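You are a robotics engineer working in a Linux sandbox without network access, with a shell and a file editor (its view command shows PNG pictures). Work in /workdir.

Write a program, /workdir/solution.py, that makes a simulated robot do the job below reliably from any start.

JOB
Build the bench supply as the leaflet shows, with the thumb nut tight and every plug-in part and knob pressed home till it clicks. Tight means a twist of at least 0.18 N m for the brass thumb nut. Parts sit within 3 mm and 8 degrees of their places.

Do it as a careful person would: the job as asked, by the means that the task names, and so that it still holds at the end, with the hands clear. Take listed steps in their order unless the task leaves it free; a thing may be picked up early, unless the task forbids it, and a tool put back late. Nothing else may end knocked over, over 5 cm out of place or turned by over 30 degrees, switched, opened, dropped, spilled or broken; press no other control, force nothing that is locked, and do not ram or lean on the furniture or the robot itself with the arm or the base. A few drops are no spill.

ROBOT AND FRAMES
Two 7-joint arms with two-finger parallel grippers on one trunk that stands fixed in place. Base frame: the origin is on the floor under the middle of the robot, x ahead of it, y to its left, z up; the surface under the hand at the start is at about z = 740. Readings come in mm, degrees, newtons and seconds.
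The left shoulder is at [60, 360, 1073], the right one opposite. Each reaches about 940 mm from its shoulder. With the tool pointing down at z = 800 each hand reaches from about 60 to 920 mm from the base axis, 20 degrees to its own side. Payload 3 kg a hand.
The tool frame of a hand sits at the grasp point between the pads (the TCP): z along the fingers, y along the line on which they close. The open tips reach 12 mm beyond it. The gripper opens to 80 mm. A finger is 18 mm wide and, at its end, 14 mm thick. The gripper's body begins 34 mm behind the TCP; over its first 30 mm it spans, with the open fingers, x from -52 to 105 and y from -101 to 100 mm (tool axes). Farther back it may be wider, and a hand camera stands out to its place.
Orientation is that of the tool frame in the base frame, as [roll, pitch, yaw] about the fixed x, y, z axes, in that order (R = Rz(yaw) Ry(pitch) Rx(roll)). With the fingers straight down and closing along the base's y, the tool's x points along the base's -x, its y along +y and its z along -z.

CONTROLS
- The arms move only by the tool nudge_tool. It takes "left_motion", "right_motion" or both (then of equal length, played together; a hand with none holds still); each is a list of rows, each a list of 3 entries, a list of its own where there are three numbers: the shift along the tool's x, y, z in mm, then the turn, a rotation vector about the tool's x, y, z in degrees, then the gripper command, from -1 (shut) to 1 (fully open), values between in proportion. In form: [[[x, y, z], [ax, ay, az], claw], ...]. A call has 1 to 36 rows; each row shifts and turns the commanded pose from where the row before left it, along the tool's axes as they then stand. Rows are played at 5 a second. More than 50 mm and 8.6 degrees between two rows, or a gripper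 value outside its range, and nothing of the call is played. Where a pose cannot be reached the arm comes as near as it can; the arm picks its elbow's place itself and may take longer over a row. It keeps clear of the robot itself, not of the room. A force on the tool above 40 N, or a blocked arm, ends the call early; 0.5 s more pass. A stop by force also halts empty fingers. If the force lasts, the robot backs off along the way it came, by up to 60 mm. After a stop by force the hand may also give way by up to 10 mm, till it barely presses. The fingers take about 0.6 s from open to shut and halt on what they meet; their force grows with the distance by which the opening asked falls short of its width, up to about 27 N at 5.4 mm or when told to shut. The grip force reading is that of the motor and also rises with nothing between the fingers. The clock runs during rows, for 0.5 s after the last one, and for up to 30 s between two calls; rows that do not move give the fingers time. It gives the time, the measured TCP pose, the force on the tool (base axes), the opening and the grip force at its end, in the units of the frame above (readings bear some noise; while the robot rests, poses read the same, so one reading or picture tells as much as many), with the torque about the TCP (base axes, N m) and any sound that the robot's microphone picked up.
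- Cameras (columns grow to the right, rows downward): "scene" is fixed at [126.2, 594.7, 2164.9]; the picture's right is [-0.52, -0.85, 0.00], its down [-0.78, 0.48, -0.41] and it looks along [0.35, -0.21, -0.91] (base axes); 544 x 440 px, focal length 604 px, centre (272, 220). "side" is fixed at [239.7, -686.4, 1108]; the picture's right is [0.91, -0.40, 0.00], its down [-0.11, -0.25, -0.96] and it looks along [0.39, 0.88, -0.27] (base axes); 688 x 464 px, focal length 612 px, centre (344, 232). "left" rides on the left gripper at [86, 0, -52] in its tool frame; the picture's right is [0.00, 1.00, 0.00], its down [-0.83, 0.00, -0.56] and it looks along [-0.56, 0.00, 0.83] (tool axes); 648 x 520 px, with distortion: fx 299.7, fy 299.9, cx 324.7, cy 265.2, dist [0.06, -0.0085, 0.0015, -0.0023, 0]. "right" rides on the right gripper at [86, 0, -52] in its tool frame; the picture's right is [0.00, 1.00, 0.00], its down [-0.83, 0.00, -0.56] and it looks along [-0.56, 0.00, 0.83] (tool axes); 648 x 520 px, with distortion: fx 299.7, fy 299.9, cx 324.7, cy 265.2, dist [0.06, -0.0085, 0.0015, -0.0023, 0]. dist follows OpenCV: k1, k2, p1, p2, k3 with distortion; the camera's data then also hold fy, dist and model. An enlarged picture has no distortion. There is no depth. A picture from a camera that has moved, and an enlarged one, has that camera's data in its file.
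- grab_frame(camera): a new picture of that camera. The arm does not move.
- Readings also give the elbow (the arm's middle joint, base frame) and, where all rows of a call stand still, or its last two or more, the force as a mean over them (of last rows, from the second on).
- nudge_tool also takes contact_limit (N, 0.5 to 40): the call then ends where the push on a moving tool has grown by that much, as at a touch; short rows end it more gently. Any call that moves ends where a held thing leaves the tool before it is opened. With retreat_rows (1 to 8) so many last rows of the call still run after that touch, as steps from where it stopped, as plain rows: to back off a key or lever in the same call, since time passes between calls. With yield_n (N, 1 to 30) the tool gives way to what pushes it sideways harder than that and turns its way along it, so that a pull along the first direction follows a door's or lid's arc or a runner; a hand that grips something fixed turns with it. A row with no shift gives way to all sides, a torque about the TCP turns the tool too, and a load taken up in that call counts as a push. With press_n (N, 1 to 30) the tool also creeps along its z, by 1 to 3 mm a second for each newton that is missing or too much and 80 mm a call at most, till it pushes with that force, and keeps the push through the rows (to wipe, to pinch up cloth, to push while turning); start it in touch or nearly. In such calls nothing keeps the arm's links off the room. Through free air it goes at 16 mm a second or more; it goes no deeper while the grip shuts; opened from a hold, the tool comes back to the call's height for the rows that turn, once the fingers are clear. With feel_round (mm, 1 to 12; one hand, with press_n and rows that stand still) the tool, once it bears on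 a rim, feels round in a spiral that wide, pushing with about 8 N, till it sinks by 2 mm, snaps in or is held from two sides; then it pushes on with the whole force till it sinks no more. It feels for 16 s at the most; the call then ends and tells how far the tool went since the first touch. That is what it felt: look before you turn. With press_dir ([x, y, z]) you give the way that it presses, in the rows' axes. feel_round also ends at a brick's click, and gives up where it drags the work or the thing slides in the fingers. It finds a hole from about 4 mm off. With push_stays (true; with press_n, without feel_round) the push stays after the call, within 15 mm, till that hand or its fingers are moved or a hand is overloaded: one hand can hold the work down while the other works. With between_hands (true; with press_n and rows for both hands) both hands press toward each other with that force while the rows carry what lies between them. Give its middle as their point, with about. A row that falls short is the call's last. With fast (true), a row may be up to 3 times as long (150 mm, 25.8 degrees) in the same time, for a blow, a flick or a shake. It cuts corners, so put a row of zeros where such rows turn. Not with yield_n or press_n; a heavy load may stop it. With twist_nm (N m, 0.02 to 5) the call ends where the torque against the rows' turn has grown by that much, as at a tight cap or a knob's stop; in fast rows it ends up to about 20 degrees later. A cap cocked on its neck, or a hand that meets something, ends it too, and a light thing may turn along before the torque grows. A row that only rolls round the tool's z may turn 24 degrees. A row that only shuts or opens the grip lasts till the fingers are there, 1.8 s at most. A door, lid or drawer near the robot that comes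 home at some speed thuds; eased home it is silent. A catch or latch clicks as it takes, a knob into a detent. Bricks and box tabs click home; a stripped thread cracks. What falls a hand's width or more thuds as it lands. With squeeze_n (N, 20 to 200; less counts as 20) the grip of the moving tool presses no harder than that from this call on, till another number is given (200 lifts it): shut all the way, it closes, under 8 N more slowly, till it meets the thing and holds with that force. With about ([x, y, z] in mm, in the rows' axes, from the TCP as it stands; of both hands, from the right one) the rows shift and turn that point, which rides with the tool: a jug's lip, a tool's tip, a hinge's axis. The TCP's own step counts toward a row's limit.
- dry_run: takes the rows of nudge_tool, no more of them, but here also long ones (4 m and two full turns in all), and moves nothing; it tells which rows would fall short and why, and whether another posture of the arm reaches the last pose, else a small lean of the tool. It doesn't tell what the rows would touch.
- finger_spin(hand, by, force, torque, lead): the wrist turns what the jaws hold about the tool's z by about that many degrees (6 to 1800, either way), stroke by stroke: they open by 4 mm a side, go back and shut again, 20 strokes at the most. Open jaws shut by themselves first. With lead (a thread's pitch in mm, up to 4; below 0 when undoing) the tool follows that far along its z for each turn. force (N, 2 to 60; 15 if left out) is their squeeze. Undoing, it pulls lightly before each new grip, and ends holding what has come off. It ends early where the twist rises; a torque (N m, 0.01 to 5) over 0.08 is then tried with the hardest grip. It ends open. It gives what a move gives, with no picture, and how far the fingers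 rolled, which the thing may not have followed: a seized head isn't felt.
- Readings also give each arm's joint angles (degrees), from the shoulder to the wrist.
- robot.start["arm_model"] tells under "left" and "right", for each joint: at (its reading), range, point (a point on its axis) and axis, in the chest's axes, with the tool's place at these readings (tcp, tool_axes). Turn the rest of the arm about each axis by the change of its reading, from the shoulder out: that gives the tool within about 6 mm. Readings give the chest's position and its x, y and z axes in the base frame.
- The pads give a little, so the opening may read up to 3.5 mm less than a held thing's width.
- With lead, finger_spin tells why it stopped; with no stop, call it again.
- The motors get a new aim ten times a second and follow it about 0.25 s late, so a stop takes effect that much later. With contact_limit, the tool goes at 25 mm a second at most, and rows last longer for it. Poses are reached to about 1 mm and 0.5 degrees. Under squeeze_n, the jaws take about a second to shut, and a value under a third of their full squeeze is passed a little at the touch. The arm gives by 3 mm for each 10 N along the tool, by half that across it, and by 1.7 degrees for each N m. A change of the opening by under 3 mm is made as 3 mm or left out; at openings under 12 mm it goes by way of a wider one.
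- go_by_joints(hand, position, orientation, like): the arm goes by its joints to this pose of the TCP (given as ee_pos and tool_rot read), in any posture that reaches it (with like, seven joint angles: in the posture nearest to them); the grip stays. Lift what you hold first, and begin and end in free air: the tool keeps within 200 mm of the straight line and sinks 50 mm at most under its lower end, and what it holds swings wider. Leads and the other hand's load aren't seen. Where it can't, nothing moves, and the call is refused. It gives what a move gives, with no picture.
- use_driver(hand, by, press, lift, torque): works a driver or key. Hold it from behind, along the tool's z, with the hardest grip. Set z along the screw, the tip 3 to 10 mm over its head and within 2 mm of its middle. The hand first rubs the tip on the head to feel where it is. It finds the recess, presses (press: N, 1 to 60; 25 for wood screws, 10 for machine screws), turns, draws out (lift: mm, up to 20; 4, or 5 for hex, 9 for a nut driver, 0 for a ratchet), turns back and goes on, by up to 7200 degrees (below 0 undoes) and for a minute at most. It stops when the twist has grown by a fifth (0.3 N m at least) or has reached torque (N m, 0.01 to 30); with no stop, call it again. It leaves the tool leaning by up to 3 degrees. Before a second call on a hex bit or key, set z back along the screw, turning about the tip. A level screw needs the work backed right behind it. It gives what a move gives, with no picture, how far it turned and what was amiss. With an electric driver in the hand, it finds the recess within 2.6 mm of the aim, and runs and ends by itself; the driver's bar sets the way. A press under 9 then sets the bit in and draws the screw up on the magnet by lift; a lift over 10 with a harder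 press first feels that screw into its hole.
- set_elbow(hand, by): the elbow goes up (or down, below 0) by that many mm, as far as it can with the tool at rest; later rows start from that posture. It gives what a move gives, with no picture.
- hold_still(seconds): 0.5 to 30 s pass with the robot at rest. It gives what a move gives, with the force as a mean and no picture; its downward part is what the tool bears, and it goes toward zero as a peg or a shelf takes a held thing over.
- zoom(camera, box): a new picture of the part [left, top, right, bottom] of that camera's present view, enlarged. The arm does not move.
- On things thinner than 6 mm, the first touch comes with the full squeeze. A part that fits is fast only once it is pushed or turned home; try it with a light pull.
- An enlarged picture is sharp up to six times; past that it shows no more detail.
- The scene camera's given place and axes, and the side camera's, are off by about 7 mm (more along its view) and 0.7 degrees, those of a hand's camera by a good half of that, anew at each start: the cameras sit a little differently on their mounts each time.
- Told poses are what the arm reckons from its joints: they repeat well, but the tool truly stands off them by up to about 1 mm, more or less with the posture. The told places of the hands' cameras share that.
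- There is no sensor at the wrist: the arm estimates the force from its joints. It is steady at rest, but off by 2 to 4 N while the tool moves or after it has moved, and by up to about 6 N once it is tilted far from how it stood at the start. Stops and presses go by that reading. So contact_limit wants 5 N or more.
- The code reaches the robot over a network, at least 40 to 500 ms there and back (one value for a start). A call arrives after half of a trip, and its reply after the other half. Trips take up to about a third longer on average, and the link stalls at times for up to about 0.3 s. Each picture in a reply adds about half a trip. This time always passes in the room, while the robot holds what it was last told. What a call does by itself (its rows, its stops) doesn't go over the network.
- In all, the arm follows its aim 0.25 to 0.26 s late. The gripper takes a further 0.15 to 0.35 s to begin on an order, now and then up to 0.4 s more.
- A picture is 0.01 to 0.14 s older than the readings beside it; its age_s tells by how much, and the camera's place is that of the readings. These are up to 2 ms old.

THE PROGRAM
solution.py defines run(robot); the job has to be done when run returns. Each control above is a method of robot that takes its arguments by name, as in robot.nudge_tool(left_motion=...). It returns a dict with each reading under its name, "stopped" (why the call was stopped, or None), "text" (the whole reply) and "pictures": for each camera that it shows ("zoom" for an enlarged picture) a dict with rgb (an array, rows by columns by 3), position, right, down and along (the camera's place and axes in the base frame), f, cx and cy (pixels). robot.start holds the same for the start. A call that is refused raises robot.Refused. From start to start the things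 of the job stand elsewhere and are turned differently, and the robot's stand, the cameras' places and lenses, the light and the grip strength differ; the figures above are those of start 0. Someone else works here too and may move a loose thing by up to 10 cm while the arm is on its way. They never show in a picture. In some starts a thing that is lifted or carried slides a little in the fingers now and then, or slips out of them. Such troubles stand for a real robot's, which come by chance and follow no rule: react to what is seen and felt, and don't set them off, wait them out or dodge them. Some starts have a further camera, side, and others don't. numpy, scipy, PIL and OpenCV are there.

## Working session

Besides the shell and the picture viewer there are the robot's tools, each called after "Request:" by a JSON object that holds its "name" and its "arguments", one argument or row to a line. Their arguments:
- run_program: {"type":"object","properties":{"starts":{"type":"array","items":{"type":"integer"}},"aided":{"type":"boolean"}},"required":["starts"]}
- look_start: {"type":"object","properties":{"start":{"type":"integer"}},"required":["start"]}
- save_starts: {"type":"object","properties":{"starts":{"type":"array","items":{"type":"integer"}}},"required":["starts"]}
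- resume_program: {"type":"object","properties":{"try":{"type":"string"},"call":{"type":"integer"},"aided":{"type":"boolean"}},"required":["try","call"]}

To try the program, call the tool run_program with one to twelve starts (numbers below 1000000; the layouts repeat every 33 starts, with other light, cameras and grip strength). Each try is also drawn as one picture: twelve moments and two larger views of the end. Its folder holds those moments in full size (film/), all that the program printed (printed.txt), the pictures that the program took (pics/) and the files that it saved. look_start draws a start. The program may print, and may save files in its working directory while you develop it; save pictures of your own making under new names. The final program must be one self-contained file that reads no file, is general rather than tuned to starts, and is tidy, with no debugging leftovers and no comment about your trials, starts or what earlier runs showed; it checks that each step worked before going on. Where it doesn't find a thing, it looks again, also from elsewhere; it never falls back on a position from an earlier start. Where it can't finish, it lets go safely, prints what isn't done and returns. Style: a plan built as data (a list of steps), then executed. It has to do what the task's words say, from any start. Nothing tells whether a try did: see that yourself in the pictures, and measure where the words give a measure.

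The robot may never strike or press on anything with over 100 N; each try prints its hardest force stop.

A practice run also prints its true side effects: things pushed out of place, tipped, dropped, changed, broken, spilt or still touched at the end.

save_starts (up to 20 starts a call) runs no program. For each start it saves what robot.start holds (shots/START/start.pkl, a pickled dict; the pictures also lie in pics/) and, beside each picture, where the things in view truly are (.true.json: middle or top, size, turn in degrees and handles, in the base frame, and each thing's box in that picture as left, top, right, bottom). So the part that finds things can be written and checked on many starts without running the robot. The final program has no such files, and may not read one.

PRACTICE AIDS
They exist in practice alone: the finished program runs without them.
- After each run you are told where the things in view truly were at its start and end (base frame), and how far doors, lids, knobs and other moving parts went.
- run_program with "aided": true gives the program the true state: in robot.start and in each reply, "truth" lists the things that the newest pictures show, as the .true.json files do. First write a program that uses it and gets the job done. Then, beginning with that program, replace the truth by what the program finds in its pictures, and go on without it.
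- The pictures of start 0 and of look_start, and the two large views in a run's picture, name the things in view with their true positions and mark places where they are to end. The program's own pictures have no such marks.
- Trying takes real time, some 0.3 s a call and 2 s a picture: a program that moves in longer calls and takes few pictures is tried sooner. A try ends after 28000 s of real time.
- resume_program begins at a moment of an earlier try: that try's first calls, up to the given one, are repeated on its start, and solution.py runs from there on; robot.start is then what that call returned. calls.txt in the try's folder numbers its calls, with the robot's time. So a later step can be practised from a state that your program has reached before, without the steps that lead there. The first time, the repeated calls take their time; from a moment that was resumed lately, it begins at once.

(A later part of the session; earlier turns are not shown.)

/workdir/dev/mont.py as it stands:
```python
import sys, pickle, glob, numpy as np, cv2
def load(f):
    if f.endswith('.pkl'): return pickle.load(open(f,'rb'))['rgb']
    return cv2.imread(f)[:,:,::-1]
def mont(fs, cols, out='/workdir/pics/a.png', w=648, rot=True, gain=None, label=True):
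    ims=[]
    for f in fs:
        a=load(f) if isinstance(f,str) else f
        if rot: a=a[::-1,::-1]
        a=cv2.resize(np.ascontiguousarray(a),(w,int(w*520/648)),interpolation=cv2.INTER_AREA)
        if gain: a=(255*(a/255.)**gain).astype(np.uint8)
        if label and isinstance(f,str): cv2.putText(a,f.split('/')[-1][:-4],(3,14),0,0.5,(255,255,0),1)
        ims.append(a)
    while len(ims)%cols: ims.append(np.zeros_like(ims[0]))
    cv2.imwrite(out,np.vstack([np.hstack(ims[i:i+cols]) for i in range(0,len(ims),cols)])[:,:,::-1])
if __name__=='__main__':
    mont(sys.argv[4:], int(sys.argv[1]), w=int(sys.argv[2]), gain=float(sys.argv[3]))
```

View /workdir/pics/e4.png

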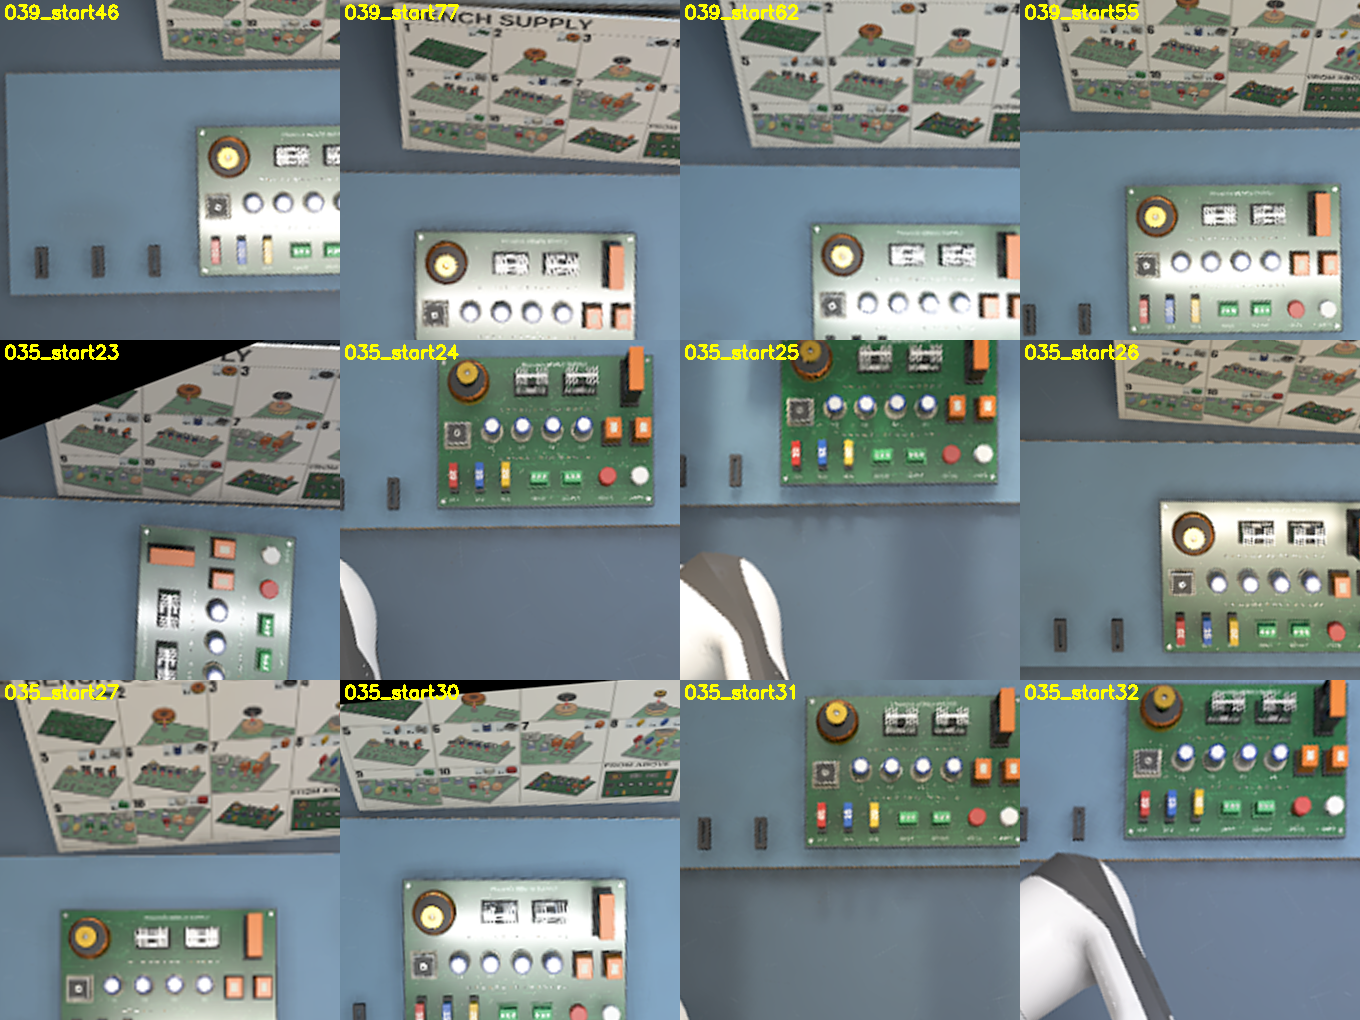

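```bash
cd /workdir; rm -f pics/a.png; python3 dev/mont.py 2 720 0.8 $(for d in 039_start77 035_start23 035_start27 035_start30; do ls runs/$d/film/*.png | tail -1; done)
```

```text
(no output)
```

View /workdir/pics/a.png

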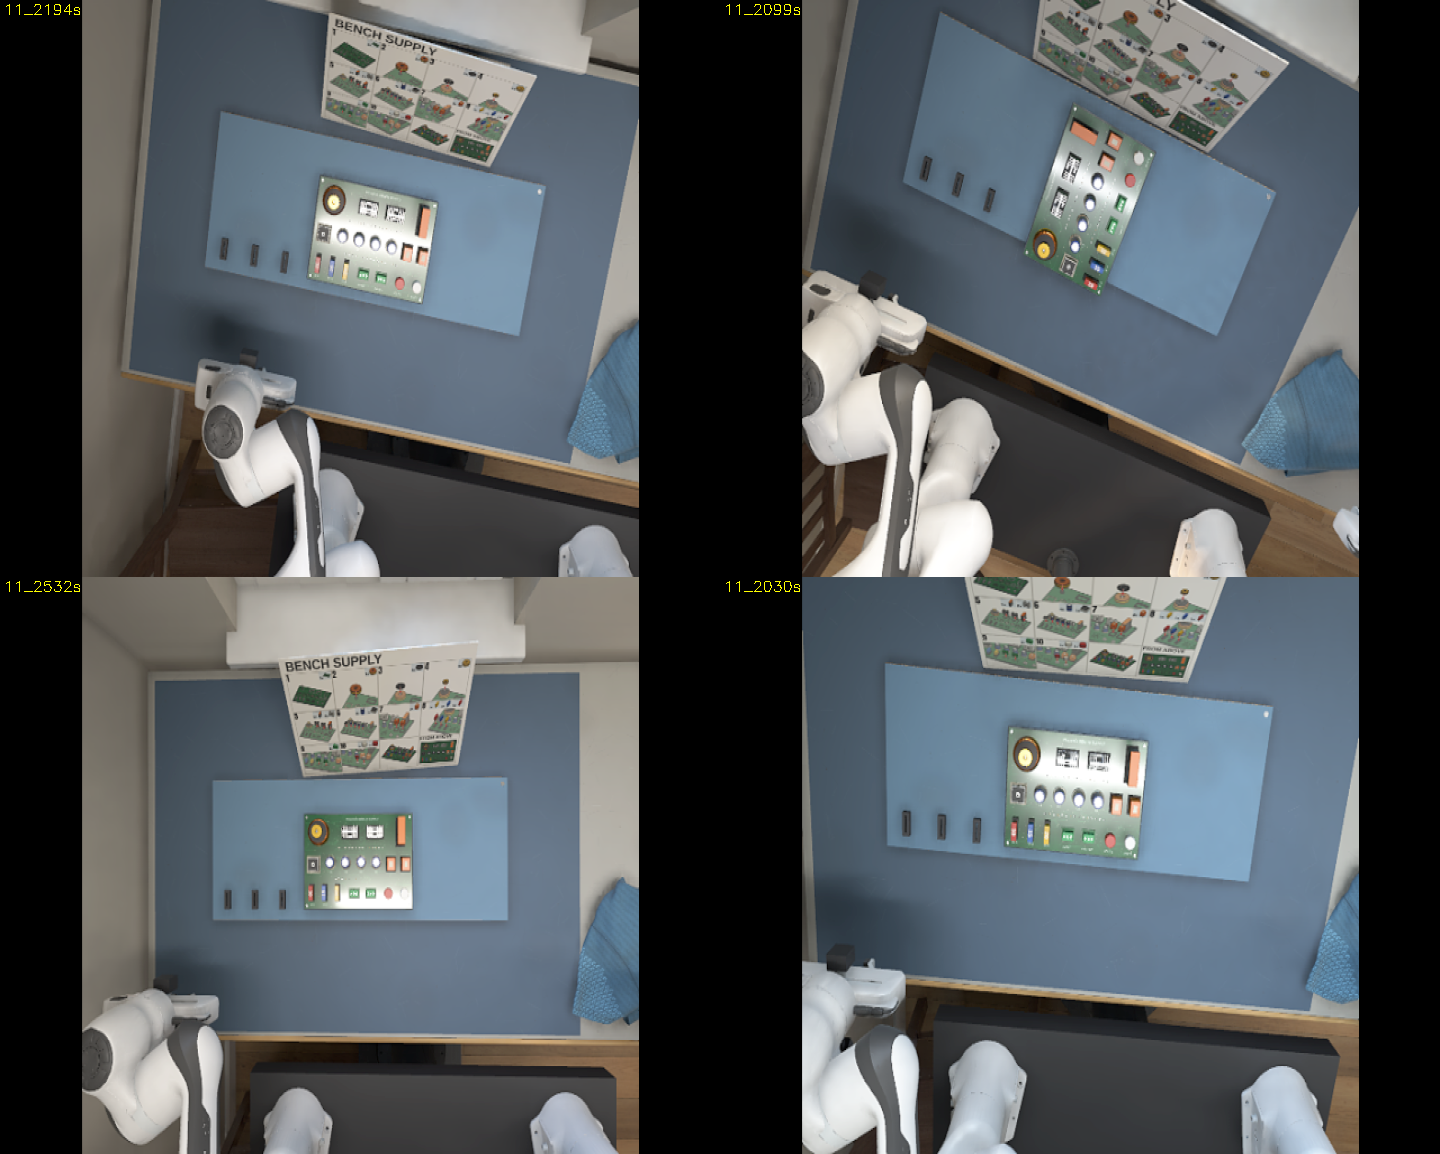

